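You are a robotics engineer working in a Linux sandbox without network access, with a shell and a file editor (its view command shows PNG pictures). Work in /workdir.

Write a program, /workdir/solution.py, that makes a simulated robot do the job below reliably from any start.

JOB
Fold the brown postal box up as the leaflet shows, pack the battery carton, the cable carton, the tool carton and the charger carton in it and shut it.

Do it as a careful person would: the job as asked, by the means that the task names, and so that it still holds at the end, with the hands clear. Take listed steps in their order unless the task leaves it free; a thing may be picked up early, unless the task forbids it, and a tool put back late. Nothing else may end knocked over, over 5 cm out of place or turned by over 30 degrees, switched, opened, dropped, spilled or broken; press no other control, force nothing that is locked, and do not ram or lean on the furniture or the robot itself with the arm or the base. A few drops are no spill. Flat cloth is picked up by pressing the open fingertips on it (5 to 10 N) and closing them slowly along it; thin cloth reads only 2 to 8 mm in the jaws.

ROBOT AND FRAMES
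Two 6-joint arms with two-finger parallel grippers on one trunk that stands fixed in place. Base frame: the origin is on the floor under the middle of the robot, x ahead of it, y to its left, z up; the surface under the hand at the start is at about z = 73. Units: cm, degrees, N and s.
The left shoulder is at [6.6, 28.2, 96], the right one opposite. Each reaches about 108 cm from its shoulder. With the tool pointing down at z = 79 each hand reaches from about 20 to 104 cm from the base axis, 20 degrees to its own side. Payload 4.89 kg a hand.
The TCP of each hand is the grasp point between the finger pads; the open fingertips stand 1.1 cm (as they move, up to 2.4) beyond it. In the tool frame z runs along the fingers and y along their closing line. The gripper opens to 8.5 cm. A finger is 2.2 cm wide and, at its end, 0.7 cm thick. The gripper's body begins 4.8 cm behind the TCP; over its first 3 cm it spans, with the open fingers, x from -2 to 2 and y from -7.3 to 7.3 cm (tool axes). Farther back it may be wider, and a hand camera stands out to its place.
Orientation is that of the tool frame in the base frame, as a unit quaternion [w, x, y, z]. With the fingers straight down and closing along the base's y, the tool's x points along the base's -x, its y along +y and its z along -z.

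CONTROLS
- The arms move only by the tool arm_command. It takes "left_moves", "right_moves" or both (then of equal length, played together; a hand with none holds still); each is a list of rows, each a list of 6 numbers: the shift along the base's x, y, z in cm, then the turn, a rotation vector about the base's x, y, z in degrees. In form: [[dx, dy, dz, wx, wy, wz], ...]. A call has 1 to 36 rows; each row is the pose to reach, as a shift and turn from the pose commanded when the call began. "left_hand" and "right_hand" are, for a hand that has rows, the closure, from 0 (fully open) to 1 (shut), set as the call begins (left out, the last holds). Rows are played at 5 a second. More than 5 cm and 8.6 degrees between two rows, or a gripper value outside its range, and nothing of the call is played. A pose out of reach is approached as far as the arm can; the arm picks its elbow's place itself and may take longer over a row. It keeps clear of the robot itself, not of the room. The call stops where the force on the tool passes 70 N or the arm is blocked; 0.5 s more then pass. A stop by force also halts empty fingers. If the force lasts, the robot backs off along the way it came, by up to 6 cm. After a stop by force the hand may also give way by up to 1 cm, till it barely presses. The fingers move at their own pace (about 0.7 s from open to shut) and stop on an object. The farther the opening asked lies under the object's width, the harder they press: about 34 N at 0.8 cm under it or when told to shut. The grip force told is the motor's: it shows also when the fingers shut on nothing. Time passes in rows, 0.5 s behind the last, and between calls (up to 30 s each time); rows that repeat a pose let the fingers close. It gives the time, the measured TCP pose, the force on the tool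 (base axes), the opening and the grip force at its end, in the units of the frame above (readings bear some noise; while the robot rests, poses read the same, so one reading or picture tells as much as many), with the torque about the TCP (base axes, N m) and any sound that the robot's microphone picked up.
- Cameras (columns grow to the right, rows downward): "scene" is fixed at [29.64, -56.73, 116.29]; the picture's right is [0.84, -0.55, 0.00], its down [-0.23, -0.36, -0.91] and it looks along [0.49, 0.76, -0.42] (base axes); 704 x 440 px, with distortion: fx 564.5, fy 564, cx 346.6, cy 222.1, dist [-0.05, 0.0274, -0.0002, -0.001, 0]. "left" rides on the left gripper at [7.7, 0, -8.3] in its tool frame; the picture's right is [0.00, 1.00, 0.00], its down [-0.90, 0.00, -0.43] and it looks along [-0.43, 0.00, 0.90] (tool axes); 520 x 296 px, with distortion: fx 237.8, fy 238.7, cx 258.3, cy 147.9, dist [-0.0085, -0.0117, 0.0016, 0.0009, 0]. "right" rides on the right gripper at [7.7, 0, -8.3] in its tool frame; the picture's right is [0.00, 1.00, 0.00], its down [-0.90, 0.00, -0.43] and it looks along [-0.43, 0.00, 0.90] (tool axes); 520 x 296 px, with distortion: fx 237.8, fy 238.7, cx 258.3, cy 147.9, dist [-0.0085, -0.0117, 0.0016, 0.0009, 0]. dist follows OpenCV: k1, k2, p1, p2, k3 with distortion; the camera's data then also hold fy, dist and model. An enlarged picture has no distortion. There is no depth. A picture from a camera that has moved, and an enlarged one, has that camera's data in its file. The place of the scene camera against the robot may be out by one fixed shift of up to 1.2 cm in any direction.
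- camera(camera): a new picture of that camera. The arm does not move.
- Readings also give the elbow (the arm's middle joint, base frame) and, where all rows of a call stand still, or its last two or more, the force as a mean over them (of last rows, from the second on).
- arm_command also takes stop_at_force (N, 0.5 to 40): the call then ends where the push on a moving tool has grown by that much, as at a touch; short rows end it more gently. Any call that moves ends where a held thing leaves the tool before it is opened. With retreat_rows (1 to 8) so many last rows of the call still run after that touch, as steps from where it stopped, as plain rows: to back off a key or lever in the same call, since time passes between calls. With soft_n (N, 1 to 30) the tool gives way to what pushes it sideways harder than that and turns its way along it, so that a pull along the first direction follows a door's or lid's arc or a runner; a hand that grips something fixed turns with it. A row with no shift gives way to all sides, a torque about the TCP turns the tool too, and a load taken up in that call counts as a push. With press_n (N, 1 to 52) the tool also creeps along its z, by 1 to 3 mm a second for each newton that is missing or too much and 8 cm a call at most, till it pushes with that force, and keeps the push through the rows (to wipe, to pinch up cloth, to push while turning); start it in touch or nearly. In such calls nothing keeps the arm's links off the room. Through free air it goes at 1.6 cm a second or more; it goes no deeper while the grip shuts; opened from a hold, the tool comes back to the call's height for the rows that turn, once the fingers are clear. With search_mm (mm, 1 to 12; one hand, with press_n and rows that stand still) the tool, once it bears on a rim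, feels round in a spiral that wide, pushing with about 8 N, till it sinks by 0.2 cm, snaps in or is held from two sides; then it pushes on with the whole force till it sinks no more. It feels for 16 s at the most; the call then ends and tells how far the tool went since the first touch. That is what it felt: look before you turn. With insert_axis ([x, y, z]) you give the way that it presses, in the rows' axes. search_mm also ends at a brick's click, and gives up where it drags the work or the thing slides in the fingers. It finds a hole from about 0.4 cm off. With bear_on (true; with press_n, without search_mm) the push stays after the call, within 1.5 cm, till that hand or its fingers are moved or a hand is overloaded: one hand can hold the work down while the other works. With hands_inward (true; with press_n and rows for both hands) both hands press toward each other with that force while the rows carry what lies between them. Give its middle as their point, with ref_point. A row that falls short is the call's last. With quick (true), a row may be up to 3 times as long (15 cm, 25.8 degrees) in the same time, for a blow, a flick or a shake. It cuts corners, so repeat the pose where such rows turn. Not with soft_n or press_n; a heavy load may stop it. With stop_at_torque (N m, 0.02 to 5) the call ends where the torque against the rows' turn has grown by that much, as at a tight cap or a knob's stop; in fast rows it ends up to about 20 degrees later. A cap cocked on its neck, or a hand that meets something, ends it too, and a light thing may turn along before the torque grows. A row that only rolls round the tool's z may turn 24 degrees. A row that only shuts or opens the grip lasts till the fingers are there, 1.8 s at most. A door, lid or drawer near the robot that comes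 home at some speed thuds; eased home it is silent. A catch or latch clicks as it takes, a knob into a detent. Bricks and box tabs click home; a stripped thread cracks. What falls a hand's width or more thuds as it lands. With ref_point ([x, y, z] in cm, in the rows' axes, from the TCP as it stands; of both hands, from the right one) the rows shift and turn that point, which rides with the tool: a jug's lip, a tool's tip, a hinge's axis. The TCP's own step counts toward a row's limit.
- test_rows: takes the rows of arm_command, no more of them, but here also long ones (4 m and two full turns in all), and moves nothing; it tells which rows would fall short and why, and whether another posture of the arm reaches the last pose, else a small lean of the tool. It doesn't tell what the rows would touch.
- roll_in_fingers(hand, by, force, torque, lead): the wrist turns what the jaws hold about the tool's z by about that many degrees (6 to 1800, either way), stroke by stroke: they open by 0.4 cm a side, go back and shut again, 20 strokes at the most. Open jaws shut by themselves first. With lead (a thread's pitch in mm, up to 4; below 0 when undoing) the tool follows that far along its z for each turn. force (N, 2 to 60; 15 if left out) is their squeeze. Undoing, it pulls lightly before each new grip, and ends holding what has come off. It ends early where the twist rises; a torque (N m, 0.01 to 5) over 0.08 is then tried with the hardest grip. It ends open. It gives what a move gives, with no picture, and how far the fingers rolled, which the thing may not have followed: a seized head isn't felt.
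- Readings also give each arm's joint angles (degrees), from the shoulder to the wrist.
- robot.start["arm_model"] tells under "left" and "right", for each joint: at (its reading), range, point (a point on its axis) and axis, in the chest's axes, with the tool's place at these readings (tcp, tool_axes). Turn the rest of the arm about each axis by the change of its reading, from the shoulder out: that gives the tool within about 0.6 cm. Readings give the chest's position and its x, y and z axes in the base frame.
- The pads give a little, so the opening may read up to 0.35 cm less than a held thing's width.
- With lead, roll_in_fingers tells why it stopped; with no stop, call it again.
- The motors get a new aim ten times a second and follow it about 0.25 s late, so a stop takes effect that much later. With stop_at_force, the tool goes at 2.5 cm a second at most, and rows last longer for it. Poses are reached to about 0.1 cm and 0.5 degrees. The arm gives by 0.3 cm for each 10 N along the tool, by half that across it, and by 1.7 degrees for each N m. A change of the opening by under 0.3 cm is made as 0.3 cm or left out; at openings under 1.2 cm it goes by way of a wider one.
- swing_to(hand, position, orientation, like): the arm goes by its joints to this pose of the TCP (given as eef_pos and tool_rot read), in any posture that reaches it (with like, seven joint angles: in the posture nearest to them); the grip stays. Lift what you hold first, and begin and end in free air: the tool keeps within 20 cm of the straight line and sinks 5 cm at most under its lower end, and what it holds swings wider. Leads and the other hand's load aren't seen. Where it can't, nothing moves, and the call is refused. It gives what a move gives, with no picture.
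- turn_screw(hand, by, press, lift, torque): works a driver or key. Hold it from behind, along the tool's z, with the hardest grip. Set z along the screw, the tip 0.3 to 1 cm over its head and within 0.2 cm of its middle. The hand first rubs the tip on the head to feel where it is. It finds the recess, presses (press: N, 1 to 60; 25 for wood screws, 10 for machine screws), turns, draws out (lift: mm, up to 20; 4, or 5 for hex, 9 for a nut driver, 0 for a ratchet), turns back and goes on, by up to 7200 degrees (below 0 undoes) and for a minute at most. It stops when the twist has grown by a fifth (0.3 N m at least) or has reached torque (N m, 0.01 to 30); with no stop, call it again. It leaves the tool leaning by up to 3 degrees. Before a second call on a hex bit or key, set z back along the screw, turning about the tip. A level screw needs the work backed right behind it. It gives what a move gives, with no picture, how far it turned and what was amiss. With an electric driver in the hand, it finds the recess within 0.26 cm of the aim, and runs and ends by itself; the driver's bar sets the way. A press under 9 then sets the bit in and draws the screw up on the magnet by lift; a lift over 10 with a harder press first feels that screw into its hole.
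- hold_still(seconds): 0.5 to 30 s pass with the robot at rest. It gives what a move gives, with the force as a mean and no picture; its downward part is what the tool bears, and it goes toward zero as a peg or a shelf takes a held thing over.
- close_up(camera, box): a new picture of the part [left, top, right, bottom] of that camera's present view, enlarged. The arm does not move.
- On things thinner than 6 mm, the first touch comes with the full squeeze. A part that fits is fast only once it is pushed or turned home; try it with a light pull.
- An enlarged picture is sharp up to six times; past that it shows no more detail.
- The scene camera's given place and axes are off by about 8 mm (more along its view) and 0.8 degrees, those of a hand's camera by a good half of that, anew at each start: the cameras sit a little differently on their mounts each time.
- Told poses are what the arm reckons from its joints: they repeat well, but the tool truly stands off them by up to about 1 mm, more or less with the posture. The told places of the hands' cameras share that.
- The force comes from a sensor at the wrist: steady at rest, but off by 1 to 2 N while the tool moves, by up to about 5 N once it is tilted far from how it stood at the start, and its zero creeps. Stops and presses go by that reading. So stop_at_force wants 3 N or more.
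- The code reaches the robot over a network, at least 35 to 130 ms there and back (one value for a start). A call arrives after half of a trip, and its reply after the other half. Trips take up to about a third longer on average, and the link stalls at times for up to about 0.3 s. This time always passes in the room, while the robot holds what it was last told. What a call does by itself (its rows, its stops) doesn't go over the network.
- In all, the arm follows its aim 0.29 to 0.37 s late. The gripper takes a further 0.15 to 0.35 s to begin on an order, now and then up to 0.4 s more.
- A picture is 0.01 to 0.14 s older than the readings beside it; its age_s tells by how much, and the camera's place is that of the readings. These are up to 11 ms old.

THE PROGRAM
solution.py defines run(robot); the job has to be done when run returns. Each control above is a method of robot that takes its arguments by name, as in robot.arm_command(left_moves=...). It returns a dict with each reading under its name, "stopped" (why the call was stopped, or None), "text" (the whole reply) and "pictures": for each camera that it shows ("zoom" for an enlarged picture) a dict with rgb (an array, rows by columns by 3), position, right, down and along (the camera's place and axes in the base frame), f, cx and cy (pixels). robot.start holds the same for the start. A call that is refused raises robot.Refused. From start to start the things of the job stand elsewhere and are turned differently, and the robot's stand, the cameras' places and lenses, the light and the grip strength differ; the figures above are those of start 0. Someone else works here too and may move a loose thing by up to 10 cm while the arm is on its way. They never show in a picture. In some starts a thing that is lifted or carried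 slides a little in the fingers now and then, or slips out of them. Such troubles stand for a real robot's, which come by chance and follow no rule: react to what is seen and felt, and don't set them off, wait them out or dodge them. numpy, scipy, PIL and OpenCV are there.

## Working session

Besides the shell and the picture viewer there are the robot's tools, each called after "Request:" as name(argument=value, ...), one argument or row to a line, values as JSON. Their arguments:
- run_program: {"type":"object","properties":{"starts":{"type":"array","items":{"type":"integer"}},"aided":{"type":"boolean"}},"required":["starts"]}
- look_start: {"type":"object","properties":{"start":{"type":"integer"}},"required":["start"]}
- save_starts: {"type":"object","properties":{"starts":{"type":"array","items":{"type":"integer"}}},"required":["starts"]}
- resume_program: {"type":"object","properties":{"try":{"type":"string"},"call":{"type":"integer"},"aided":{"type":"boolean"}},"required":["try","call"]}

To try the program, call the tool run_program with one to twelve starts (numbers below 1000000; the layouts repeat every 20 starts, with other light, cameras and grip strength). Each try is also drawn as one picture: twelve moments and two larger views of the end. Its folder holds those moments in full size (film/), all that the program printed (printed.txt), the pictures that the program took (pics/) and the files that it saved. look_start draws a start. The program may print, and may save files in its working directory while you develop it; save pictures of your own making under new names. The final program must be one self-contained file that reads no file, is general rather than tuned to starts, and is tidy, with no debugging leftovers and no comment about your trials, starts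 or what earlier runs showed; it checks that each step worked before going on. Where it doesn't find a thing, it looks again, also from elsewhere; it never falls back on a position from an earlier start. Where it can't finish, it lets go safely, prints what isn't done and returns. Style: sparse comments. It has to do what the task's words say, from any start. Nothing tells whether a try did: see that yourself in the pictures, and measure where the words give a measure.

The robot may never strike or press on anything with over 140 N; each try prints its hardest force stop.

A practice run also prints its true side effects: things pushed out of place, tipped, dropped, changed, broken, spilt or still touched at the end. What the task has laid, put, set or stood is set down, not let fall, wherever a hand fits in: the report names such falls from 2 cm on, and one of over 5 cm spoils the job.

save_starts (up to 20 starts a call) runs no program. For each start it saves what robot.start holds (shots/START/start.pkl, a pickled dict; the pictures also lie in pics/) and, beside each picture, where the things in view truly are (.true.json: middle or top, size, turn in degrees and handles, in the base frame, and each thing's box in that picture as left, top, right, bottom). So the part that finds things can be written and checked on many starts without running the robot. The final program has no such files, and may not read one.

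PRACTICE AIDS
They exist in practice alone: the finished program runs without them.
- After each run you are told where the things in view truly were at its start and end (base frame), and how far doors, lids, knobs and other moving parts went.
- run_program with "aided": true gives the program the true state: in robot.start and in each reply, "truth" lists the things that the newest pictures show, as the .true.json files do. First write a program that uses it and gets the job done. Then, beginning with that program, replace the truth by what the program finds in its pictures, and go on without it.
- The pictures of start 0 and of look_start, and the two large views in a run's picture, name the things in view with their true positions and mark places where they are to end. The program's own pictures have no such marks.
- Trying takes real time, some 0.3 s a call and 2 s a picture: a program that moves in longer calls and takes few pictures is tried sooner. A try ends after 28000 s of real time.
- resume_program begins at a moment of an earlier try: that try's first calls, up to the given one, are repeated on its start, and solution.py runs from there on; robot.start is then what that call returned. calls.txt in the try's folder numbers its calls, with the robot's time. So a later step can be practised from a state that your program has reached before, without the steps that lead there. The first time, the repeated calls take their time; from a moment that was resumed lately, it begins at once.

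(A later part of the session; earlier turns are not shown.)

Request:
run_program(
  starts=[21,23,24,26,27,28,29,31,33,34,36,37],
  aided=true,
)

```text
start 21: the program ran to its end; ended at 13 s after 12 calls; force stops 0; side effects: none; picture: runs/034_start21/film.png
truly, at the start (base frame, cm): brown postal box middle [56.6, 6.8, 73.1], turned 3.0 degrees; battery carton middle [48.9, 44.1, 73.8], turned -65.0 degrees; brown postal box inside top [56.6, 7.0, 73.3], turned 3.0 degrees; cable carton middle [72.4, 46.9, 74.0], turned 83.0 degrees; tool carton middle [64.9, -32.2, 73.9], turned -44.0 degrees; charger carton middle [72.4, -18.5, 74.2], turned 129.0 degrees; brown postal box inner wall middle [57.4, -9.3, 73.1], turned to 0.0 degrees (shut 90.0, open 0.0); brown postal box lid flap middle [55.0, 37.1, 73.1], turned to 0.0 degrees (shut 90.0, open 0.0); brown postal box wall top middle [57.3, -6.6, 73.1], turned to -0.0 degrees (shut 90.0, open 0.0); brown postal box front wall middle [57.1, -3.8, 73.1], turned to -0.0 degrees (shut 90.0, open 0.0); brown postal box left front ear middle [46.0, -4.5, 73.1], turned to -0.0 degrees (shut 90.0, open 0.0); brown postal box right lid wing middle [65.6, 28.3, 73.1], turned to 0.0 degrees (shut 90.0, open 0.0); brown postal box lid middle [55.5, 27.5, 73.1], turned to 0.0 degrees (shut 90.0, open 0.0); brown postal box right front ear middle [68.2, -3.4, 73.1], turned to -0.0 degrees (shut 90.0, open 0.0); brown postal box left side middle [45.5, 6.2, 73.1], turned to 0.0 degrees (shut 90.0, open 0.0); brown postal box left lid wing middle [45.4, 27.3, 73.1], turned to 0.0 degrees (shut 90.0, open 0.0)
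truly, at the end (base frame, cm): brown postal box middle [56.6, 6.8, 73.1], turned 3.0 degrees; battery carton middle [48.9, 44.1, 73.8], turned -65.0 degrees; brown postal box inside top [56.6, 7.0, 73.3], turned 3.0 degrees; cable carton middle [72.4, 46.9, 74.0], turned 83.0 degrees; tool carton middle [64.9, -32.2, 73.9], turned -44.0 degrees; charger carton middle [72.4, -18.5, 74.2], turned 129.0 degrees; brown postal box lid middle [55.5, 27.5, 73.1], turned to 0.0 degrees (shut 90.0, open 0.0); brown postal box inner wall middle [57.4, -9.3, 73.1], turned to 0.0 degrees (shut 90.0, open 0.0); brown postal box wall top middle [57.3, -6.6, 73.1], turned to -0.0 degrees (shut 90.0, open 0.0); brown postal box front wall middle [57.1, -3.8, 73.1], turned to -0.0 degrees (shut 90.0, open 0.0); brown postal box right lid wing middle [65.6, 28.3, 73.1], turned to 0.0 degrees (shut 90.0, open 0.0); brown postal box lid flap middle [55.0, 37.1, 73.1], turned to 0.0 degrees (shut 90.0, open 0.0); brown postal box back wall middle [56.0, 17.4, 73.1], turned to -0.0 degrees (shut 90.0, open 0.0); brown postal box left lid wing middle [45.4, 27.3, 73.1], turned to 0.0 degrees (shut 90.0, open 0.0); brown postal box left front ear middle [46.0, -4.5, 73.1], turned to -0.0 degrees (shut 90.0, open 0.0); brown postal box right front ear middle [68.2, -3.4, 73.1], turned to -0.0 degrees (shut 90.0, open 0.0)
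truly, parts that move: brown postal box inner wall turns from 90 (shut) to 0 (open) degrees: 0 at the start, 0 to 0 on the way, 0 at the end; brown postal box lid flap turns from 90 (shut) to 0 (open) degrees: 0 at the start, 0 to 0 on the way, 0 at the end; brown postal box wall top turns from 90 (shut) to 0 (open) degrees: -0 at the start, -0 to -0 on the way, -0 at the end; brown postal box front wall turns from 90 (shut) to 0 (open) degrees: -0 at the start, -0 to -0 on the way, -0 at the end; brown postal box left front ear turns from 90 (shut) to 0 (open) degrees: -0 at the start, -0 to -0 on the way, -0 at the end; brown postal box right lid wing turns from 90 (shut) to 0 (open) degrees: 0 at the start, 0 to 0 on the way, 0 at the end; brown postal box lid turns from 90 (shut) to 0 (open) degrees: 0 at the start, 0 to 0 on the way, 0 at the end; brown postal box right front ear turns from 90 (shut) to 0 (open) degrees: -0 at the start, -0 to -0 on the way, -0 at the end

start 23: the program ran to its end; ended at 12 s after 12 calls; force stops 0; side effects: none; picture: runs/034_start23/film.png
truly, at the start (base frame, cm): brown postal box middle [59.8, 5.0, 73.1], turned 0.0 degrees; battery carton middle [48.4, 45.8, 73.8], turned -141.0 degrees; brown postal box inside top [59.8, 5.2, 73.3], turned 0.0 degrees; cable carton middle [74.9, 42.8, 74.0], turned -164.0 degrees; tool carton middle [46.8, -16.3, 73.9], turned 49.0 degrees; charger carton middle [57.5, -29.3, 74.2], turned 148.0 degrees; brown postal box inner wall middle [59.9, -11.2, 73.1], turned to 0.0 degrees (shut 90.0, open 0.0); brown postal box wall top middle [59.9, -8.4, 73.1], turned to -0.0 degrees (shut 90.0, open 0.0); brown postal box front wall middle [59.9, -5.6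, 73.1], turned to -0.0 degrees (shut 90.0, open 0.0); brown postal box lid middle [59.6, 25.7, 73.1], turned to 0.0 degrees (shut 90.0, open 0.0); brown postal box right front ear middle [71.0, -5.7, 73.1], turned to -0.0 degrees (shut 90.0, open 0.0); brown postal box left front ear middle [48.8, -5.8, 73.1], turned to -0.0 degrees (shut 90.0, open 0.0); brown postal box left lid wing middle [49.6, 26.0, 73.1], turned to 0.0 degrees (shut 90.0, open 0.0); brown postal box lid flap middle [59.6, 35.4, 73.1], turned to 0.0 degrees (shut 90.0, open 0.0); brown postal box back wall middle [59.7, 15.6, 73.1], turned to -0.0 degrees (shut 90.0, open 0.0); brown postal box right lid wing middle [69.7, 26.1, 73.1], turned to 0.0 degrees (shut 90.0, open 0.0)
truly, at the end (base frame, cm): brown postal box middle [59.8, 5.0, 73.1], turned 0.0 degrees; battery carton middle [48.4, 45.8, 73.8], turned -141.0 degrees; brown postal box inside top [59.8, 5.2, 73.3], turned 0.0 degrees; cable carton middle [74.9, 42.8, 74.0], turned -164.0 degrees; tool carton middle [46.8, -16.3, 73.9], turned 49.0 degrees; charger carton middle [57.5, -29.3, 74.2], turned 148.0 degrees; brown postal box inner wall middle [59.9, -11.2, 73.1], turned to 0.0 degrees (shut 90.0, open 0.0); brown postal box lid middle [59.6, 25.7, 73.1], turned to 0.0 degrees (shut 90.0, open 0.0); brown postal box wall top middle [59.9, -8.4, 73.1], turned to -0.0 degrees (shut 90.0, open 0.0); brown postal box front wall middle [59.9, -5.6, 73.1], turned to -0.0 degrees (shut 90.0, open 0.0); brown postal box right lid wing middle [69.7, 26.1, 73.1], turned to 0.0 degrees (shut 90.0, open 0.0); brown postal box lid flap middle [59.6, 35.4, 73.1], turned to 0.0 degrees (shut 90.0, open 0.0); brown postal box right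 front ear middle [71.0, -5.7, 73.1], turned to -0.0 degrees (shut 90.0, open 0.0); brown postal box back wall middle [59.7, 15.6, 73.1], turned to -0.0 degrees (shut 90.0, open 0.0); brown postal box left lid wing middle [49.6, 26.0, 73.1], turned to 0.0 degrees (shut 90.0, open 0.0); brown postal box left front ear middle [48.8, -5.8, 73.1], turned to -0.0 degrees (shut 90.0, open 0.0)
truly, parts that move: brown postal box inner wall turns from 90 (shut) to 0 (open) degrees: 0 at the start, 0 to 0 on the way, 0 at the end; brown postal box wall top turns from 90 (shut) to 0 (open) degrees: -0 at the start, -0 to -0 on the way, -0 at the end; brown postal box front wall turns from 90 (shut) to 0 (open) degrees: -0 at the start, -0 to -0 on the way, -0 at the end; brown postal box lid turns from 90 (shut) to 0 (open) degrees: 0 at the start, 0 to 0 on the way, 0 at the end; brown postal box right front ear turns from 90 (shut) to 0 (open) degrees: -0 at the start, -0 to -0 on the way, -0 at the end; brown postal box left front ear turns from 90 (shut) to 0 (open) degrees: -0 at the start, -0 to -0 on the way, -0 at the end; brown postal box left lid wing turns from 90 (shut) to 0 (open) degrees: 0 at the start, 0 to 0 on the way, 0 at the end; brown postal box lid flap turns from 90 (shut) to 0 (open) degrees: 0 at the start, 0 to 0 on the way, 0 at the end

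start 24: the program ran to its end; ended at 13 s after 12 calls; force stops 0; side effects: none; picture: runs/034_start24/film.png
truly, at the start (base frame, cm): brown postal box middle [61.8, -2.7, 73.1], turned 20.0 degrees; battery carton middle [56.3, 35.7, 73.8], turned 90.0 degrees; brown postal box inside top [61.7, -2.5, 73.3], turned 20.0 degrees; cable carton middle [68.1, 37.0, 74.0], turned 106.0 degrees; tool carton middle [64.8, -31.4, 73.9], turned 180.0 degrees; charger carton middle [73.7, -26.8, 74.2], turned -38.0 degrees; brown postal box inner wall middle [67.3, -17.9, 73.1], turned to -0.0 degrees (shut 90.0, open 0.0); brown postal box wall top middle [66.3, -15.3, 73.1], turned to -0.0 degrees (shut 90.0, open 0.0); brown postal box front wall middle [65.4, -12.7, 73.1], turned to -0.0 degrees (shut 90.0, open 0.0); brown postal box left front ear middle [55.0, -16.5, 73.1], turned to -0.0 degrees (shut 90.0, open 0.0); brown postal box right lid wing middle [64.2, 20.5, 73.1], turned to 0.0 degrees (shut 90.0, open 0.0); brown postal box lid middle [54.8, 16.8, 73.1], turned to -0.0 degrees (shut 90.0, open 0.0); brown postal box right front ear middle [75.9, -9.0, 73.1], turned to -0.0 degrees (shut 90.0, open 0.0); brown postal box lid flap middle [51.6, 25.9, 73.1], turned to 0.0 degrees (shut 90.0, open 0.0); brown postal box right back ear middle [68.7, 11.0, 73.1], turned to 0.0 degrees (shut 90.0, open 0.0); brown postal box left side middle [51.3, -6.4, 73.1], turned to 0.0 degrees (shut 90.0, open 0.0)
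truly, at the end (base frame, cm): brown postal box middle [61.8, -2.7, 73.1], turned 20.0 degrees; battery carton middle [56.3, 35.7, 73.8], turned 90.0 degrees; brown postal box inside top [61.7, -2.5, 73.3], turned 20.0 degrees; cable carton middle [68.1, 37.0, 74.0], turned 106.0 degrees; tool carton middle [64.8, -31.4, 73.9], turned 180.0 degrees; charger carton middle [73.7, -26.8, 74.2], turned -38.0 degrees; brown postal box right lid wing middle [64.2, 20.5, 73.1], turned to 0.0 degrees (shut 90.0, open 0.0); brown postal box inner wall middle [67.3, -17.9, 73.1], turned to -0.0 degrees (shut 90.0, open 0.0); brown postal box wall top middle [66.3, -15.3, 73.1], turned to -0.0 degrees (shut 90.0, open 0.0); brown postal box lid middle [54.8, 16.8, 73.1], turned to -0.0 degrees (shut 90.0, open 0.0); brown postal box left front ear middle [55.0, -16.5, 73.1], turned to -0.0 degrees (shut 90.0, open 0.0); brown postal box front wall middle [65.4, -12.7, 73.1], turned to -0.0 degrees (shut 90.0, open 0.0); brown postal box right back ear middle [68.7, 11.0, 73.1], turned to 0.0 degrees (shut 90.0, open 0.0); brown postal box back wall middle [58.2, 7.3, 73.1], turned to -0.0 degrees (shut 90.0, open 0.0); brown postal box lid flap middle [51.6, 25.9, 73.1], turned to 0.0 degrees (shut 90.0, open 0.0); brown postal box left side middle [51.3, -6.4, 73.1], turned to 0.0 degrees (shut 90.0, open 0.0)
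truly, parts that move: brown postal box inner wall turns from 90 (shut) to 0 (open) degrees: -0 at the start, -0 to -0 on the way, -0 at the end; brown postal box wall top turns from 90 (shut) to 0 (open) degrees: -0 at the start, -0 to -0 on the way, -0 at the end; brown postal box front wall turns from 90 (shut) to 0 (open) degrees: -0 at the start, -0 to -0 on the way, -0 at the end; brown postal box left front ear turns from 90 (shut) to 0 (open) degrees: -0 at the start, -0 to -0 on the way, -0 at the end; brown postal box right lid wing turns from 90 (shut) to 0 (open) degrees: 0 at the start, 0 to 0 on the way, 0 at the end; brown postal box lid turns from 90 (shut) to 0 (open) degrees: -0 at the start, -0 to -0 on the way, -0 at the end; brown postal box right front ear turns from 90 (shut) to 0 (open) degrees: -0 at the start, -0 to -0 on the way, -0 at the end; brown postal box lid flap turns from 90 (shut) to 0 (open) degrees: 0 at the start, 0 to 0 on the way, 0 at the end

start 26: the program ran to its end; ended at 12 s after 12 calls; force stops 0; side effects: none; picture: runs/034_start26/film.png
truly, at the start (base frame, cm): brown postal box middle [61.1, -14.4, 73.1], turned 12.0 degrees; battery carton middle [50.8, 25.0, 73.8], turned 65.0 degrees; brown postal box inside top [61.1, -14.2, 73.3], turned 12.0 degrees; cable carton middle [79.1, 14.4, 74.0], turned 157.0 degrees; tool carton middle [77.3, -46.7, 73.9], turned 172.0 degrees; charger carton middle [69.0, -42.1, 74.2], turned 175.0 degrees; brown postal box lid middle [56.7, 5.9, 73.1], turned to 0.0 degrees (shut 90.0, open 0.0); brown postal box lid flap middle [54.6, 15.3, 73.1], turned to 0.0 degrees (shut 90.0, open 0.0); brown postal box inner wall middle [64.6, -30.2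, 73.1], turned to 0.0 degrees (shut 90.0, open 0.0); brown postal box left lid wing middle [46.8, 4.0, 73.1], turned to 0.0 degrees (shut 90.0, open 0.0); brown postal box left front ear middle [52.6, -27.3, 73.1], turned to -0.0 degrees (shut 90.0, open 0.0); brown postal box wall top middle [64.0, -27.5, 73.1], turned to -0.0 degrees (shut 90.0, open 0.0); brown postal box right lid wing middle [66.5, 8.3, 73.1], turned to 0.0 degrees (shut 90.0, open 0.0); brown postal box back wall middle [58.8, -4.0, 73.1], turned to -0.0 degrees (shut 90.0, open 0.0); brown postal box front wall middle [63.4, -24.8, 73.1], turned to -0.0 degrees (shut 90.0, open 0.0); brown postal box left back ear middle [48.0, -6.4, 73.1], turned to 0.0 degrees (shut 90.0, open 0.0)
truly, at the end (base frame, cm): brown postal box middle [61.1, -14.4, 73.1], turned 12.0 degrees; battery carton middle [50.8, 25.0, 73.8], turned 65.0 degrees; brown postal box inside top [61.1, -14.2, 73.3], turned 12.0 degrees; cable carton middle [79.1, 14.4, 74.0], turned 157.0 degrees; tool carton middle [77.3, -46.7, 73.9], turned 172.0 degrees; charger carton middle [69.0, -42.1, 74.2], turned 175.0 degrees; brown postal box lid middle [56.7, 5.9, 73.1], turned to 0.0 degrees (shut 90.0, open 0.0); brown postal box inner wall middle [64.6, -30.2, 73.1], turned to 0.0 degrees (shut 90.0, open 0.0); brown postal box wall top middle [64.0, -27.5, 73.1], turned to -0.0 degrees (shut 90.0, open 0.0); brown postal box right lid wing middle [66.5, 8.3, 73.1], turned to 0.0 degrees (shut 90.0, open 0.0); brown postal box front wall middle [63.4, -24.8, 73.1], turned to -0.0 degrees (shut 90.0, open 0.0); brown postal box left front ear middle [52.6, -27.3, 73.1], turned to -0.0 degrees (shut 90.0, open 0.0); brown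 postal box back wall middle [58.8, -4.0, 73.1], turned to -0.0 degrees (shut 90.0, open 0.0); brown postal box lid flap middle [54.6, 15.3, 73.1], turned to 0.0 degrees (shut 90.0, open 0.0); brown postal box right back ear middle [69.7, -1.7, 73.1], turned to 0.0 degrees (shut 90.0, open 0.0); brown postal box left lid wing middle [46.8, 4.0, 73.1], turned to 0.0 degrees (shut 90.0, open 0.0)
truly, parts that move: brown postal box lid turns from 90 (shut) to 0 (open) degrees: 0 at the start, 0 to 0 on the way, 0 at the end; brown postal box lid flap turns from 90 (shut) to 0 (open) degrees: 0 at the start, 0 to 0 on the way, 0 at the end; brown postal box inner wall turns from 90 (shut) to 0 (open) degrees: 0 at the start, 0 to 0 on the way, 0 at the end; brown postal box left lid wing turns from 90 (shut) to 0 (open) degrees: 0 at the start, 0 to 0 on the way, 0 at the end; brown postal box left front ear turns from 90 (shut) to 0 (open) degrees: -0 at the start, -0 to -0 on the way, -0 at the end; brown postal box wall top turns from 90 (shut) to 0 (open) degrees: -0 at the start, -0 to -0 on the way, -0 at the end; brown postal box right lid wing turns from 90 (shut) to 0 (open) degrees: 0 at the start, 0 to 0 on the way, 0 at the end; brown postal box back wall turns from 90 (shut) to 0 (open) degrees: -0 at the start, -0 to -0 on the way, -0 at the end

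start 27: the program ran to its end; ended at 13 s after 12 calls; force stops 0; side effects: none; picture: runs/034_start27/film.png
truly, at the start (base frame, cm): brown postal box middle [67.3, 2.4, 73.1], turned -10.0 degrees; battery carton middle [64.2, 41.2, 73.8], turned -112.0 degrees; brown postal box inside top [67.3, 2.5, 73.3], turned -10.0 degrees; cable carton middle [89.6, 34.0, 74.0], turned -9.0 degrees; tool carton middle [72.6, -29.2, 73.9], turned 136.0 degrees; charger carton middle [82.5, -35.5, 74.2], turned -151.0 degrees; brown postal box lid flap middle [72.3, 32.3, 73.1], turned to 0.0 degrees (shut 90.0, open 0.0); brown postal box lid middle [70.7, 22.8, 73.1], turned to 0.0 degrees (shut 90.0, open 0.0); brown postal box right lid wing middle [80.7, 21.4, 73.1], turned to 0.0 degrees (shut 90.0, open 0.0); brown postal box left lid wing middle [60.8, 24.8, 73.1], turned to 0.0 degrees (shut 90.0, open 0.0); brown postal box inner wall middle [64.6, -13.6, 73.1], turned to 0.0 degrees (shut 90.0, open 0.0); brown postal box back wall middle [69.0, 12.9, 73.1], turned to -0.0 degrees (shut 90.0, open 0.0); brown postal box wall top middle [65.0, -10.9, 73.1], turned to -0.0 degrees (shut 90.0, open 0.0); brown postal box right back ear middle [80.0, 11.0, 73.1], turned to 0.0 degrees (shut 90.0, open 0.0); open yellow phone middle [63.5, -49.5, 74.3], turned -90.0 degrees; brown postal box left back ear middle [58.1, 14.6, 73.1], turned to 0.0 degrees (shut 90.0, open 0.0)
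truly, at the end (base frame, cm): brown postal box middle [67.3, 2.4, 73.1], turned -10.0 degrees; battery carton middle [64.2, 41.2, 73.8], turned -112.0 degrees; brown postal box inside top [67.3, 2.5, 73.3], turned -10.0 degrees; cable carton middle [89.6, 34.0, 74.0], turned -9.0 degrees; tool carton middle [72.6, -29.2, 73.9], turned 136.0 degrees; charger carton middle [82.5, -35.5, 74.2], turned -151.0 degrees; brown postal box lid middle [70.7, 22.8, 73.1], turned to 0.0 degrees (shut 90.0, open 0.0); brown postal box inner wall middle [64.6, -13.6, 73.1], turned to 0.0 degrees (shut 90.0, open 0.0); brown postal box wall top middle [65.0, -10.9, 73.1], turned to -0.0 degrees (shut 90.0, open 0.0); brown postal box front wall middle [65.5, -8.1, 73.1], turned to -0.0 degrees (shut 90.0, open 0.0); brown postal box right front ear middle [76.4, -10.1, 73.1], turned to -0.0 degrees (shut 90.0, open 0.0); brown postal box lid flap middle [72.3, 32.3, 73.1], turned to 0.0 degrees (shut 90.0, open 0.0); brown postal box left lid wing middle [60.8, 24.8, 73.1], turned to 0.0 degrees (shut 90.0, open 0.0); brown postal box right lid wing middle [80.7, 21.4, 73.1], turned to 0.0 degrees (shut 90.0, open 0.0); brown postal box back wall middle [69.0, 12.9, 73.1], turned to -0.0 degrees (shut 90.0, open 0.0); brown postal box left back ear middle [58.1, 14.6, 73.1], turned to 0.0 degrees (shut 90.0, open 0.0)
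truly, parts that move: brown postal box lid flap turns from 90 (shut) to 0 (open) degrees: 0 at the start, 0 to 0 on the way, 0 at the end; brown postal box lid turns from 90 (shut) to 0 (open) degrees: 0 at the start, 0 to 0 on the way, 0 at the end; brown postal box right lid wing turns from 90 (shut) to 0 (open) degrees: 0 at the start, 0 to 0 on the way, 0 at the end; brown postal box left lid wing turns from 90 (shut) to 0 (open) degrees: 0 at the start, 0 to 0 on the way, 0 at the end; brown postal box inner wall turns from 90 (shut) to 0 (open) degrees: 0 at the start, 0 to 0 on the way, 0 at the end; brown postal box back wall turns from 90 (shut) to 0 (open) degrees: -0 at the start, -0 to -0 on the way, -0 at the end; brown postal box wall top turns from 90 (shut) to 0 (open) degrees: -0 at the start, -0 to -0 on the way, -0 at the end; brown postal box right back ear turns from 90 (shut) to 0 (open) degrees: 0 at the start, 0 to 0 on the way, 0 at the end

start 28: the program ran to its end; ended at 13 s after 12 calls; force stops 0; side effects: none; picture: runs/034_start28/film.png
truly, at the start (base frame, cm): brown postal box middle [58.8, -3.5, 73.1], turned 30.0 degrees; battery carton middle [56.9, 36.5, 73.8], turned -175.0 degrees; brown postal box inside top [58.7, -3.4, 73.3], turned 30.0 degrees; cable carton middle [67.5, 39.1, 74.0], turned -87.0 degrees; tool carton middle [62.2, -35.7, 73.9], turned -155.0 degrees; charger carton middle [49.0, -22.4, 74.2], turned 33.0 degrees; brown postal box inner wall middle [66.9, -17.5, 73.1], turned to -0.0 degrees (shut 90.0, open 0.0); brown postal box left front ear middle [54.6, -18.4, 73.1], turned to -0.0 degrees (shut 90.0, open 0.0); brown postal box wall top middle [65.5, -15.1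, 73.1], turned to -0.0 degrees (shut 90.0, open 0.0); brown postal box right lid wing middle [56.9, 19.7, 73.1], turned to 0.0 degrees (shut 90.0, open 0.0); brown postal box front wall middle [64.1, -12.7, 73.1], turned to -0.0 degrees (shut 90.0, open 0.0); brown postal box right back ear middle [63.1, 11.2, 73.1], turned to 0.0 degrees (shut 90.0, open 0.0); brown postal box lid middle [48.3, 14.4, 73.1], turned to 0.0 degrees (shut 90.0, open 0.0); brown postal box left side middle [49.2, -9.1, 73.1], turned to 0.0 degrees (shut 90.0, open 0.0); new screen middle [62.5, -49.5, 74.0], turned -90.0 degrees; brown postal box right front ear middle [73.8, -7.2, 73.1], turned to -0.0 degrees (shut 90.0, open 0.0)
truly, at the end (base frame, cm): brown postal box middle [58.8, -3.5, 73.1], turned 30.0 degrees; battery carton middle [56.9, 36.5, 73.8], turned -175.0 degrees; brown postal box inside top [58.7, -3.4, 73.3], turned 30.0 degrees; cable carton middle [67.5, 39.1, 74.0], turned -87.0 degrees; tool carton middle [62.2, -35.7, 73.9], turned -155.0 degrees; charger carton middle [49.0, -22.4, 74.2], turned 33.0 degrees; brown postal box right lid wing middle [56.9, 19.7, 73.1], turned to 0.0 degrees (shut 90.0, open 0.0); brown postal box left front ear middle [54.6, -18.4, 73.1], turned to -0.0 degrees (shut 90.0, open 0.0); brown postal box lid middle [48.3, 14.4, 73.1], turned to 0.0 degrees (shut 90.0, open 0.0); brown postal box right back ear middle [63.1, 11.2, 73.1], turned to 0.0 degrees (shut 90.0, open 0.0); brown postal box wall top middle [65.5, -15.1, 73.1], turned to -0.0 degrees (shut 90.0, open 0.0); brown postal box front wall middle [64.1, -12.7, 73.1], turned to -0.0 degrees (shut 90.0, open 0.0); brown postal box inner wall middle [66.9, -17.5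, 73.1], turned to -0.0 degrees (shut 90.0, open 0.0); brown postal box back wall middle [53.4, 5.7, 73.1], turned to -0.0 degrees (shut 90.0, open 0.0); brown postal box left side middle [49.2, -9.1, 73.1], turned to 0.0 degrees (shut 90.0, open 0.0); brown postal box lid flap middle [43.5, 22.7, 73.1], turned to 0.0 degrees (shut 90.0, open 0.0)
truly, parts that move: brown postal box inner wall turns from 90 (shut) to 0 (open) degrees: -0 at the start, -0 to -0 on the way, -0 at the end; brown postal box left front ear turns from 90 (shut) to 0 (open) degrees: -0 at the start, -0 to -0 on the way, -0 at the end; brown postal box wall top turns from 90 (shut) to 0 (open) degrees: -0 at the start, -0 to -0 on the way, -0 at the end; brown postal box right lid wing turns from 90 (shut) to 0 (open) degrees: 0 at the start, 0 to 0 on the way, 0 at the end; brown postal box front wall turns from 90 (shut) to 0 (open) degrees: -0 at the start, -0 to -0 on the way, -0 at the end; brown postal box right back ear turns from 90 (shut) to 0 (open) degrees: 0 at the start, 0 to 0 on the way, 0 at the end; brown postal box lid turns from 90 (shut) to 0 (open) degrees: 0 at the start, 0 to 0 on the way, 0 at the end; brown postal box left side turns from 90 (shut) to 0 (open) degrees: 0 at the start, 0 to 0 on the way, 0 at the end

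start 29: the program ran to its end; ended at 12 s after 12 calls; force stops 0; side effects: none; picture: runs/034_start29/film.png
truly, at the start (base frame, cm): brown postal box middle [64.7, -5.9, 73.1], turned 0.0 degrees; battery carton middle [73.5, 31.1, 73.8], turned 64.0 degrees; brown postal box inside top [64.7, -5.8, 73.3], turned 0.0 degrees; cable carton middle [57.8, 33.8, 74.0], turned 54.0 degrees; tool carton middle [51.9, -28.4, 73.9], turned 44.0 degrees; charger carton middle [78.2, -32.9, 74.2], turned 72.0 degrees; brown postal box lid flap middle [64.8, 24.4, 73.1], turned to 0.0 degrees (shut 90.0, open 0.0); brown postal box inner wall middle [64.6, -22.1, 73.1], turned to 0.0 degrees (shut 90.0, open 0.0); brown postal box left lid wing middle [54.7, 15.2, 73.1], turned to 0.0 degrees (shut 90.0, open 0.0); brown postal box lid middle [64.8, 14.8, 73.1], turned to 0.0 degrees (shut 90.0, open 0.0); brown postal box wall top middle [64.6, -19.4, 73.1], turned to -0.0 degrees (shut 90.0, open 0.0); brown postal box left front ear middle [53.5, -16.6, 73.1], turned to -0.0 degrees (shut 90.0, open 0.0); brown postal box front wall middle [64.6, -16.6, 73.1], turned to -0.0 degrees (shut 90.0, open 0.0); brown postal box right lid wing middle [74.9, 15.0, 73.1], turned to 0.0 degrees (shut 90.0, open 0.0); brown postal box back wall middle [64.7, 4.7, 73.1], turned to -0.0 degrees (shut 90.0, open 0.0); brown postal box left back ear middle [53.6, 4.7, 73.1], turned to 0.0 degrees (shut 90.0, open 0.0)
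truly, at the end (base frame, cm): brown postal box middle [64.7, -5.9, 73.1], turned 0.0 degrees; battery carton middle [73.5, 31.1, 73.8], turned 64.0 degrees; brown postal box inside top [64.7, -5.8, 73.3], turned 0.0 degrees; cable carton middle [57.8, 33.8, 74.0], turned 54.0 degrees; tool carton middle [51.9, -28.4, 73.9], turned 44.0 degrees; charger carton middle [78.2, -32.9, 74.2], turned 72.0 degrees; brown postal box lid middle [64.8, 14.8, 73.1], turned to 0.0 degrees (shut 90.0, open 0.0); brown postal box inner wall middle [64.6, -22.1, 73.1], turned to 0.0 degrees (shut 90.0, open 0.0); brown postal box wall top middle [64.6, -19.4, 73.1], turned to -0.0 degrees (shut 90.0, open 0.0); brown postal box front wall middle [64.6, -16.6, 73.1], turned to -0.0 degrees (shut 90.0, open 0.0); brown postal box right lid wing middle [74.9, 15.0, 73.1], turned to 0.0 degrees (shut 90.0, open 0.0); brown postal box lid flap middle [64.8, 24.4, 73.1], turned to 0.0 degrees (shut 90.0, open 0.0); brown postal box back wall middle [64.7, 4.7, 73.1], turned to -0.0 degrees (shut 90.0, open 0.0); brown postal box right front ear middle [75.7, -16.7, 73.1], turned to -0.0 degrees (shut 90.0, open 0.0); brown postal box left lid wing middle [54.7, 15.2, 73.1], turned to 0.0 degrees (shut 90.0, open 0.0); brown postal box right back ear middle [75.8, 4.6, 73.1], turned to 0.0 degrees (shut 90.0, open 0.0)
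truly, parts that move: brown postal box lid flap turns from 90 (shut) to 0 (open) degrees: 0 at the start, 0 to 0 on the way, 0 at the end; brown postal box inner wall turns from 90 (shut) to 0 (open) degrees: 0 at the start, 0 to 0 on the way, 0 at the end; brown postal box left lid wing turns from 90 (shut) to 0 (open) degrees: 0 at the start, 0 to 0 on the way, 0 at the end; brown postal box lid turns from 90 (shut) to 0 (open) degrees: 0 at the start, 0 to 0 on the way, 0 at the end; brown postal box wall top turns from 90 (shut) to 0 (open) degrees: -0 at the start, -0 to -0 on the way, -0 at the end; brown postal box left front ear turns from 90 (shut) to 0 (open) degrees: -0 at the start, -0 to -0 on the way, -0 at the end; brown postal box front wall turns from 90 (shut) to 0 (open) degrees: -0 at the start, -0 to -0 on the way, -0 at the end; brown postal box right lid wing turns from 90 (shut) to 0 (open) degrees: 0 at the start, 0 to 0 on the way, 0 at the end

start 31: the program ran to its end; ended at 12 s after 12 calls; force stops 0; side effects: none; picture: runs/034_start31/film.png
truly, at the start (base frame, cm): brown postal box middle [54.1, 4.7, 73.1], turned 1.0 degrees; battery carton middle [42.0, 40.5, 73.8], turned 22.0 degrees; brown postal box inside top [54.1, 4.9, 73.3], turned 1.0 degrees; cable carton middle [68.2, 41.0, 74.0], turned -48.0 degrees; tool carton middle [50.7, -32.8, 73.9], turned 105.0 degrees; charger carton middle [64.1, -21.8, 74.2], turned 162.0 degrees; brown postal box inner wall middle [54.4, -11.5, 73.1], turned to 0.0 degrees (shut 90.0, open 0.0); brown postal box wall top middle [54.3, -8.7, 73.1], turned to -0.0 degrees (shut 90.0, open 0.0); brown postal box front wall middle [54.3, -5.9, 73.1],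 turned to -0.0 degrees (shut 90.0, open 0.0); brown postal box right lid wing middle [63.8, 25.9, 73.1], turned to 0.0 degrees (shut 90.0, open 0.0); brown postal box lid middle [53.7, 25.4, 73.1], turned to 0.0 degrees (shut 90.0, open 0.0); brown postal box lid flap middle [53.6, 35.0, 73.1], turned to 0.0 degrees (shut 90.0, open 0.0); brown postal box right front ear middle [65.4, -5.9, 73.1], turned to -0.0 degrees (shut 90.0, open 0.0); brown postal box left front ear middle [43.2, -6.2, 73.1], turned to -0.0 degrees (shut 90.0, open 0.0); brown postal box right back ear middle [65.0, 15.4, 73.1], turned to 0.0 degrees (shut 90.0, open 0.0); postal box leaflet middle [79.0, 0.7, 86.3], turned -89.0 degrees
truly, at the end (base frame, cm): brown postal box middle [54.1, 4.7, 73.1], turned 1.0 degrees; battery carton middle [42.0, 40.5, 73.8], turned 22.0 degrees; brown postal box inside top [54.1, 4.9, 73.3], turned 1.0 degrees; cable carton middle [68.2, 41.0, 74.0], turned -48.0 degrees; tool carton middle [50.7, -32.8, 73.9], turned 105.0 degrees; charger carton middle [64.1, -21.8, 74.2], turned 162.0 degrees; brown postal box inner wall middle [54.4, -11.5, 73.1], turned to 0.0 degrees (shut 90.0, open 0.0); brown postal box lid middle [53.7, 25.4, 73.1], turned to 0.0 degrees (shut 90.0, open 0.0); brown postal box wall top middle [54.3, -8.7, 73.1], turned to -0.0 degrees (shut 90.0, open 0.0); brown postal box front wall middle [54.3, -5.9, 73.1], turned to -0.0 degrees (shut 90.0, open 0.0); brown postal box lid flap middle [53.6, 35.0, 73.1], turned to 0.0 degrees (shut 90.0, open 0.0); brown postal box right lid wing middle [63.8, 25.9, 73.1], turned to 0.0 degrees (shut 90.0, open 0.0); brown postal box right front ear middle [65.4, -5.9, 73.1], turned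 to -0.0 degrees (shut 90.0, open 0.0); brown postal box back wall middle [53.9, 15.3, 73.1], turned to -0.0 degrees (shut 90.0, open 0.0); brown postal box left lid wing middle [43.7, 25.6, 73.1], turned to 0.0 degrees (shut 90.0, open 0.0); brown postal box left front ear middle [43.2, -6.2, 73.1], turned to -0.0 degrees (shut 90.0, open 0.0)
truly, parts that move: brown postal box inner wall turns from 90 (shut) to 0 (open) degrees: 0 at the start, 0 to 0 on the way, 0 at the end; brown postal box wall top turns from 90 (shut) to 0 (open) degrees: -0 at the start, -0 to -0 on the way, -0 at the end; brown postal box front wall turns from 90 (shut) to 0 (open) degrees: -0 at the start, -0 to -0 on the way, -0 at the end; brown postal box right lid wing turns from 90 (shut) to 0 (open) degrees: 0 at the start, 0 to 0 on the way, 0 at the end; brown postal box lid turns from 90 (shut) to 0 (open) degrees: 0 at the start, 0 to 0 on the way, 0 at the end; brown postal box lid flap turns from 90 (shut) to 0 (open) degrees: 0 at the start, 0 to 0 on the way, 0 at the end; brown postal box right front ear turns from 90 (shut) to 0 (open) degrees: -0 at the start, -0 to -0 on the way, -0 at the end; brown postal box left front ear turns from 90 (shut) to 0 (open) degrees: -0 at the start, -0 to -0 on the way, -0 at the end

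start 33: the program ran to its end; ended at 13 s after 12 calls; force stops 0; side effects: none; picture: runs/034_start33/film.png
truly, at the start (base frame, cm): brown postal box middle [53.3, -9.3, 73.2], turned 19.0 degrees; battery carton middle [55.8, 27.9, 73.8], turned -32.0 degrees; brown postal box inside top [53.2, -9.2, 73.3], turned 19.0 degrees; cable carton middle [68.8, 29.7, 74.0], turned -29.0 degrees; tool carton middle [50.2, -39.1, 73.9], turned 94.0 degrees; charger carton middle [41.0, -31.8, 74.2], turned 118.0 degrees; brown postal box inner wall middle [58.6, -24.6, 73.1], turned to 0.0 degrees (shut 90.0, open 0.0); postal box leaflet middle [78.9, -0.6, 86.3], turned -89.0 degrees; brown postal box right lid wing middle [55.9, 13.9, 73.1], turned to 0.0 degrees (shut 90.0, open 0.0); brown postal box wall top middle [57.7, -22.0, 73.1], turned to 0.0 degrees (shut 90.0, open 0.0); red pressure pad middle [61.5, -59.5, 74.3], turned -90.0 degrees; new screen middle [52.5, -59.5, 74.0], turned -90.0 degrees; wooden parts rest middle [52.5, -59.5, 73.4], turned -90.0 degrees; brown postal box left front ear middle [46.3, -23.1, 73.1], turned to 0.0 degrees (shut 90.0, open 0.0); brown postal box front wall middle [56.8, -19.4, 73.1], turned to 0.0 degrees (shut 90.0, open 0.0); brown postal box right back ear middle [60.3, 4.3, 73.2], turned to 0.0 degrees (shut 90.0, open 0.0)
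truly, at the end (base frame, cm): brown postal box middle [53.3, -9.3, 73.2], turned 19.0 degrees; battery carton middle [55.8, 27.9, 73.8], turned -32.0 degrees; brown postal box inside top [53.2, -9.2, 73.3], turned 19.0 degrees; cable carton middle [68.8, 29.7, 74.0], turned -29.0 degrees; tool carton middle [50.2, -39.1, 73.9], turned 94.0 degrees; charger carton middle [41.0, -31.8, 74.2], turned 118.0 degrees; brown postal box right lid wing middle [55.9, 13.9, 73.1], turned to 0.0 degrees (shut 90.0, open 0.0); brown postal box lid middle [46.4, 10.3, 73.1], turned to 0.0 degrees (shut 90.0, open 0.0); brown postal box inner wall middle [58.6, -24.6, 73.1], turned to 0.0 degrees (shut 90.0, open 0.0); brown postal box left front ear middle [46.3, -23.1, 73.1], turned to 0.0 degrees (shut 90.0, open 0.0); brown postal box wall top middle [57.7, -22.0, 73.1], turned to 0.0 degrees (shut 90.0, open 0.0); brown postal box front wall middle [56.8, -19.4, 73.1], turned to 0.0 degrees (shut 90.0, open 0.0); brown postal box right back ear middle [60.3, 4.3, 73.2], turned to 0.0 degrees (shut 90.0, open 0.0); brown postal box back wall middle [49.8, 0.7, 73.2], turned to -0.0 degrees (shut 90.0, open 0.0); brown postal box lid flap middle [43.3, 19.4, 73.1], turned to 0.0 degrees (shut 90.0, open 0.0); brown postal box left lid wing middle [36.8, 7.2, 73.1], turned to 0.0 degrees (shut 90.0, open 0.0)
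truly, parts that move: brown postal box inner wall turns from 90 (shut) to 0 (open) degrees: 0 at the start, 0 to 0 on the way, 0 at the end; brown postal box right lid wing turns from 90 (shut) to 0 (open) degrees: 0 at the start, 0 to 0 on the way, 0 at the end; brown postal box wall top turns from 90 (shut) to 0 (open) degrees: 0 at the start, 0 to 0 on the way, 0 at the end; brown postal box left front ear turns from 90 (shut) to 0 (open) degrees: 0 at the start, 0 to 0 on the way, 0 at the end; brown postal box front wall turns from 90 (shut) to 0 (open) degrees: 0 at the start, 0 to 0 on the way, 0 at the end; brown postal box right back ear turns from 90 (shut) to 0 (open) degrees: 0 at the start, 0 to 0 on the way, 0 at the end; brown postal box lid flap turns from 90 (shut) to 0 (open) degrees: 0 at the start, 0 to 0 on the way, 0 at the end; brown postal box left side turns from 90 (shut) to 0 (open) degrees: -0 at the start, -0 to -0 on the way, -0 at the end

start 34: the program ran to its end; ended at 13 s after 12 calls; force stops 0; side effects: none; picture: runs/034_start34/film.png
truly, at the start (base frame, cm): brown postal box middle [61.4, -14.8, 73.1], turned 16.0 degrees; battery carton middle [69.2, 19.6, 73.8], turned -94.0 degrees; brown postal box inside top [61.3, -14.6, 73.3], turned 16.0 degrees; cable carton middle [72.8, 27.7, 74.0], turned -27.0 degrees; tool carton middle [60.5, -45.1, 73.9], turned 163.0 degrees; charger carton middle [77.1, -35.2, 74.2], turned 59.0 degrees; brown postal box right lid wing middle [65.4, 8.2, 73.1], turned to 0.0 degrees (shut 90.0, open 0.0); brown postal box lid middle [55.8, 5.2, 73.1], turned to 0.0 degrees (shut 90.0, open 0.0); brown postal box lid flap middle [53.2, 14.5, 73.1], turned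 to 0.0 degrees (shut 90.0, open 0.0); brown postal box left front ear middle [53.5, -28.1, 73.1], turned to -0.0 degrees (shut 90.0, open 0.0); brown postal box inner wall middle [65.7, -30.3, 73.1], turned to 0.0 degrees (shut 90.0, open 0.0); brown postal box wall top middle [64.9, -27.7, 73.1], turned to -0.0 degrees (shut 90.0, open 0.0); brown postal box back wall middle [58.5, -4.5, 73.1], turned to -0.0 degrees (shut 90.0, open 0.0); brown postal box left lid wing middle [46.0, 2.8, 73.1], turned to 0.0 degrees (shut 90.0, open 0.0); brown postal box right back ear middle [69.2, -1.6, 73.1], turned to 0.0 degrees (shut 90.0, open 0.0); brown postal box front wall middle [64.2, -25.0, 73.1], turned to -0.0 degrees (shut 90.0, open 0.0)
truly, at the end (base frame, cm): brown postal box middle [61.4, -14.8, 73.1], turned 16.0 degrees; battery carton middle [69.2, 19.6, 73.8], turned -94.0 degrees; brown postal box inside top [61.3, -14.6, 73.3], turned 16.0 degrees; cable carton middle [72.8, 27.7, 74.0], turned -27.0 degrees; tool carton middle [60.5, -45.1, 73.9], turned 163.0 degrees; charger carton middle [77.1, -35.2, 74.2], turned 59.0 degrees; brown postal box right lid wing middle [65.4, 8.2, 73.1], turned to 0.0 degrees (shut 90.0, open 0.0); brown postal box lid middle [55.8, 5.2, 73.1], turned to 0.0 degrees (shut 90.0, open 0.0); brown postal box inner wall middle [65.7, -30.3, 73.1], turned to 0.0 degrees (shut 90.0, open 0.0); brown postal box wall top middle [64.9, -27.7, 73.1], turned to -0.0 degrees (shut 90.0, open 0.0); brown postal box front wall middle [64.2, -25.0, 73.1], turned to -0.0 degrees (shut 90.0, open 0.0); brown postal box left front ear middle [53.5, -28.1, 73.1], turned to -0.0 degrees (shut 90.0, open 0.0); brown postal box back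 wall middle [58.5, -4.5, 73.1], turned to -0.0 degrees (shut 90.0, open 0.0); brown postal box right back ear middle [69.2, -1.6, 73.1], turned to 0.0 degrees (shut 90.0, open 0.0); brown postal box lid flap middle [53.2, 14.5, 73.1], turned to 0.0 degrees (shut 90.0, open 0.0); brown postal box left lid wing middle [46.0, 2.8, 73.1], turned to 0.0 degrees (shut 90.0, open 0.0)
truly, parts that move: brown postal box right lid wing turns from 90 (shut) to 0 (open) degrees: 0 at the start, 0 to 0 on the way, 0 at the end; brown postal box lid turns from 90 (shut) to 0 (open) degrees: 0 at the start, 0 to 0 on the way, 0 at the end; brown postal box lid flap turns from 90 (shut) to 0 (open) degrees: 0 at the start, 0 to 0 on the way, 0 at the end; brown postal box left front ear turns from 90 (shut) to 0 (open) degrees: -0 at the start, -0 to -0 on the way, -0 at the end; brown postal box inner wall turns from 90 (shut) to 0 (open) degrees: 0 at the start, 0 to 0 on the way, 0 at the end; brown postal box wall top turns from 90 (shut) to 0 (open) degrees: -0 at the start, -0 to -0 on the way, -0 at the end; brown postal box back wall turns from 90 (shut) to 0 (open) degrees: -0 at the start, -0 to -0 on the way, -0 at the end; brown postal box left lid wing turns from 90 (shut) to 0 (open) degrees: 0 at the start, 0 to 0 on the way, 0 at the end

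start 36: the program ran to its end; ended at 13 s after 12 calls; force stops 0; side effects: none; picture: runs/034_start36/film.png
truly, at the start (base frame, cm): brown postal box middle [57.8, -17.8, 73.1], turned 1.0 degrees; battery carton middle [53.4, 23.8, 73.8], turned -136.0 degrees; brown postal box inside top [57.8, -17.6, 73.3], turned 1.0 degrees; cable carton middle [66.4, 21.8, 74.0], turned -133.0 degrees; tool carton middle [65.5, -43.0, 73.9], turned -139.0 degrees; charger carton middle [50.4, -46.8, 74.2], turned 150.0 degrees; brown postal box wall top middle [58.0, -31.2, 73.1], turned to -0.0 degrees (shut 90.0, open 0.0); brown postal box inner wall middle [58.0, -33.9, 73.1], turned to 0.0 degrees (shut 90.0, open 0.0); brown postal box front wall middle [57.9, -28.4, 73.1], turned to -0.0 degrees (shut 90.0, open 0.0); brown postal box left front ear middle [46.8, -28.6, 73.1], turned to -0.0 degrees (shut 90.0, open 0.0); brown postal box lid middle [57.7, 3.0, 73.1], turned to 0.0 degrees (shut 90.0, open 0.0); brown postal box right lid wing middle [67.7, 3.4, 73.1], turned to 0.0 degrees (shut 90.0, open 0.0); brown postal box lid flap middle [57.6, 12.6, 73.1], turned to 0.0 degrees (shut 90.0, open 0.0); brown postal box back wall middle [57.7, -7.1, 73.1], turned to -0.0 degrees (shut 90.0, open 0.0); brown postal box left lid wing middle [47.6, 3.2, 73.1], turned to 0.0 degrees (shut 90.0, open 0.0); brown postal box left side middle [46.7, -17.9, 73.1], turned to 0.0 degrees (shut 90.0, open 0.0)
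truly, at the end (base frame, cm): brown postal box middle [57.8, -17.8, 73.1], turned 1.0 degrees; battery carton middle [53.4, 23.8, 73.8], turned -136.0 degrees; brown postal box inside top [57.8, -17.6, 73.3], turned 1.0 degrees; cable carton middle [66.4, 21.8, 74.0], turned -133.0 degrees; tool carton middle [65.5, -43.0, 73.9], turned -139.0 degrees; charger carton middle [50.4, -46.8, 74.2], turned 150.0 degrees; brown postal box lid middle [57.7, 3.0, 73.1], turned to 0.0 degrees (shut 90.0, open 0.0); brown postal box inner wall middle [58.0, -33.9, 73.1], turned to 0.0 degrees (shut 90.0, open 0.0); brown postal box wall top middle [58.0, -31.2, 73.1], turned to -0.0 degrees (shut 90.0, open 0.0); brown postal box front wall middle [57.9, -28.4, 73.1], turned to -0.0 degrees (shut 90.0, open 0.0); brown postal box right lid wing middle [67.7, 3.4, 73.1], turned to 0.0 degrees (shut 90.0, open 0.0); brown postal box lid flap middle [57.6, 12.6, 73.1], turned to 0.0 degrees (shut 90.0, open 0.0); brown postal box back wall middle [57.7, -7.1, 73.1], turned to -0.0 degrees (shut 90.0, open 0.0); brown postal box left lid wing middle [47.6, 3.2, 73.1], turned to 0.0 degrees (shut 90.0, open 0.0); brown postal box right front ear middle [69.0, -28.4, 73.1], turned to -0.0 degrees (shut 90.0, open 0.0); brown postal box left front ear middle [46.8, -28.6, 73.1], turned to -0.0 degrees (shut 90.0, open 0.0)
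truly, parts that move: brown postal box wall top turns from 90 (shut) to 0 (open) degrees: -0 at the start, -0 to -0 on the way, -0 at the end; brown postal box inner wall turns from 90 (shut) to 0 (open) degrees: 0 at the start, 0 to 0 on the way, 0 at the end; brown postal box front wall turns from 90 (shut) to 0 (open) degrees: -0 at the start, -0 to -0 on the way, -0 at the end; brown postal box left front ear turns from 90 (shut) to 0 (open) degrees: -0 at the start, -0 to -0 on the way, -0 at the end; brown postal box lid turns from 90 (shut) to 0 (open) degrees: 0 at the start, 0 to 0 on the way, 0 at the end; brown postal box right lid wing turns from 90 (shut) to 0 (open) degrees: 0 at the start, 0 to 0 on the way, 0 at the end; brown postal box lid flap turns from 90 (shut) to 0 (open) degrees: 0 at the start, 0 to 0 on the way, 0 at the end; brown postal box back wall turns from 90 (shut) to 0 (open) degrees: -0 at the start, -0 to -0 on the way, -0 at the end

start 37: the program ran to its end; ended at 13 s after 12 calls; force stops 0; side effects: none; picture: runs/034_start37/film.png
truly, at the start (base frame, cm): brown postal box middle [63.1, -13.4, 73.1], turned -4.0 degrees; battery carton middle [51.3, 31.3, 73.8], turned 71.0 degrees; brown postal box inside top [63.1, -13.2, 73.3], turned -4.0 degrees; cable carton middle [65.5, 30.4, 74.0], turned 18.0 degrees; tool carton middle [65.3, -46.3, 73.9], turned -164.0 degrees; charger carton middle [81.2, -35.0, 74.2], turned 138.0 degrees; brown postal box left lid wing middle [54.5, 8.4, 73.1], turned to 0.0 degrees (shut 90.0, open 0.0); brown postal box lid flap middle [65.2, 16.9, 73.1], turned to 0.0 degrees (shut 90.0, open 0.0); brown postal box lid middle [64.5, 7.3, 73.1], turned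 to 0.0 degrees (shut 90.0, open 0.0); brown postal box left back ear middle [52.7, -2.0, 73.1], turned to 0.0 degrees (shut 90.0, open 0.0); brown postal box inner wall middle [61.9, -29.5, 73.1], turned to 0.0 degrees (shut 90.0, open 0.0); brown postal box back wall middle [63.8, -2.8, 73.1], turned to -0.0 degrees (shut 90.0, open 0.0); red pressure pad middle [71.5, -59.5, 74.3], turned -90.0 degrees; brown postal box wall top middle [62.1, -26.7, 73.1], turned to -0.0 degrees (shut 90.0, open 0.0); brown postal box right lid wing middle [74.6, 6.9, 73.1], turned to 0.0 degrees (shut 90.0, open 0.0); brown postal box right front ear middle [73.4, -24.9, 73.1], turned to -0.0 degrees (shut 90.0, open 0.0)
truly, at the end (base frame, cm): brown postal box middle [63.1, -13.4, 73.1], turned -4.0 degrees; battery carton middle [51.3, 31.3, 73.8], turned 71.0 degrees; brown postal box inside top [63.1, -13.2, 73.3], turned -4.0 degrees; cable carton middle [65.5, 30.4, 74.0], turned 18.0 degrees; tool carton middle [65.3, -46.3, 73.9], turned -164.0 degrees; charger carton middle [81.2, -35.0, 74.2], turned 138.0 degrees; brown postal box lid middle [64.5, 7.3, 73.1], turned to 0.0 degrees (shut 90.0, open 0.0); brown postal box inner wall middle [61.9, -29.5, 73.1], turned to 0.0 degrees (shut 90.0, open 0.0); brown postal box wall top middle [62.1, -26.7, 73.1], turned to -0.0 degrees (shut 90.0, open 0.0); brown postal box front wall middle [62.3, -24.0, 73.1], turned to -0.0 degrees (shut 90.0, open 0.0); brown postal box lid flap middle [65.2, 16.9, 73.1], turned to 0.0 degrees (shut 90.0, open 0.0); brown postal box right lid wing middle [74.6, 6.9, 73.1], turned to 0.0 degrees (shut 90.0, open 0.0); brown postal box right front ear middle [73.4, -24.9, 73.1], turned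 to -0.0 degrees (shut 90.0, open 0.0); brown postal box left lid wing middle [54.5, 8.4, 73.1], turned to 0.0 degrees (shut 90.0, open 0.0); brown postal box back wall middle [63.8, -2.8, 73.1], turned to -0.0 degrees (shut 90.0, open 0.0); brown postal box left front ear middle [51.2, -23.3, 73.1], turned to -0.0 degrees (shut 90.0, open 0.0)
truly, parts that move: brown postal box left lid wing turns from 90 (shut) to 0 (open) degrees: 0 at the start, 0 to 0 on the way, 0 at the end; brown postal box lid flap turns from 90 (shut) to 0 (open) degrees: 0 at the start, 0 to 0 on the way, 0 at the end; brown postal box lid turns from 90 (shut) to 0 (open) degrees: 0 at the start, 0 to 0 on the way, 0 at the end; brown postal box left back ear turns from 90 (shut) to 0 (open) degrees: 0 at the start, 0 to 0 on the way, 0 at the end; brown postal box inner wall turns from 90 (shut) to 0 (open) degrees: 0 at the start, 0 to 0 on the way, 0 at the end; brown postal box back wall turns from 90 (shut) to 0 (open) degrees: -0 at the start, -0 to -0 on the way, -0 at the end; brown postal box wall top turns from 90 (shut) to 0 (open) degrees: -0 at the start, -0 to -0 on the way, -0 at the end; brown postal box right lid wing turns from 90 (shut) to 0 (open) degrees: 0 at the start, 0 to 0 on the way, 0 at the end
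```

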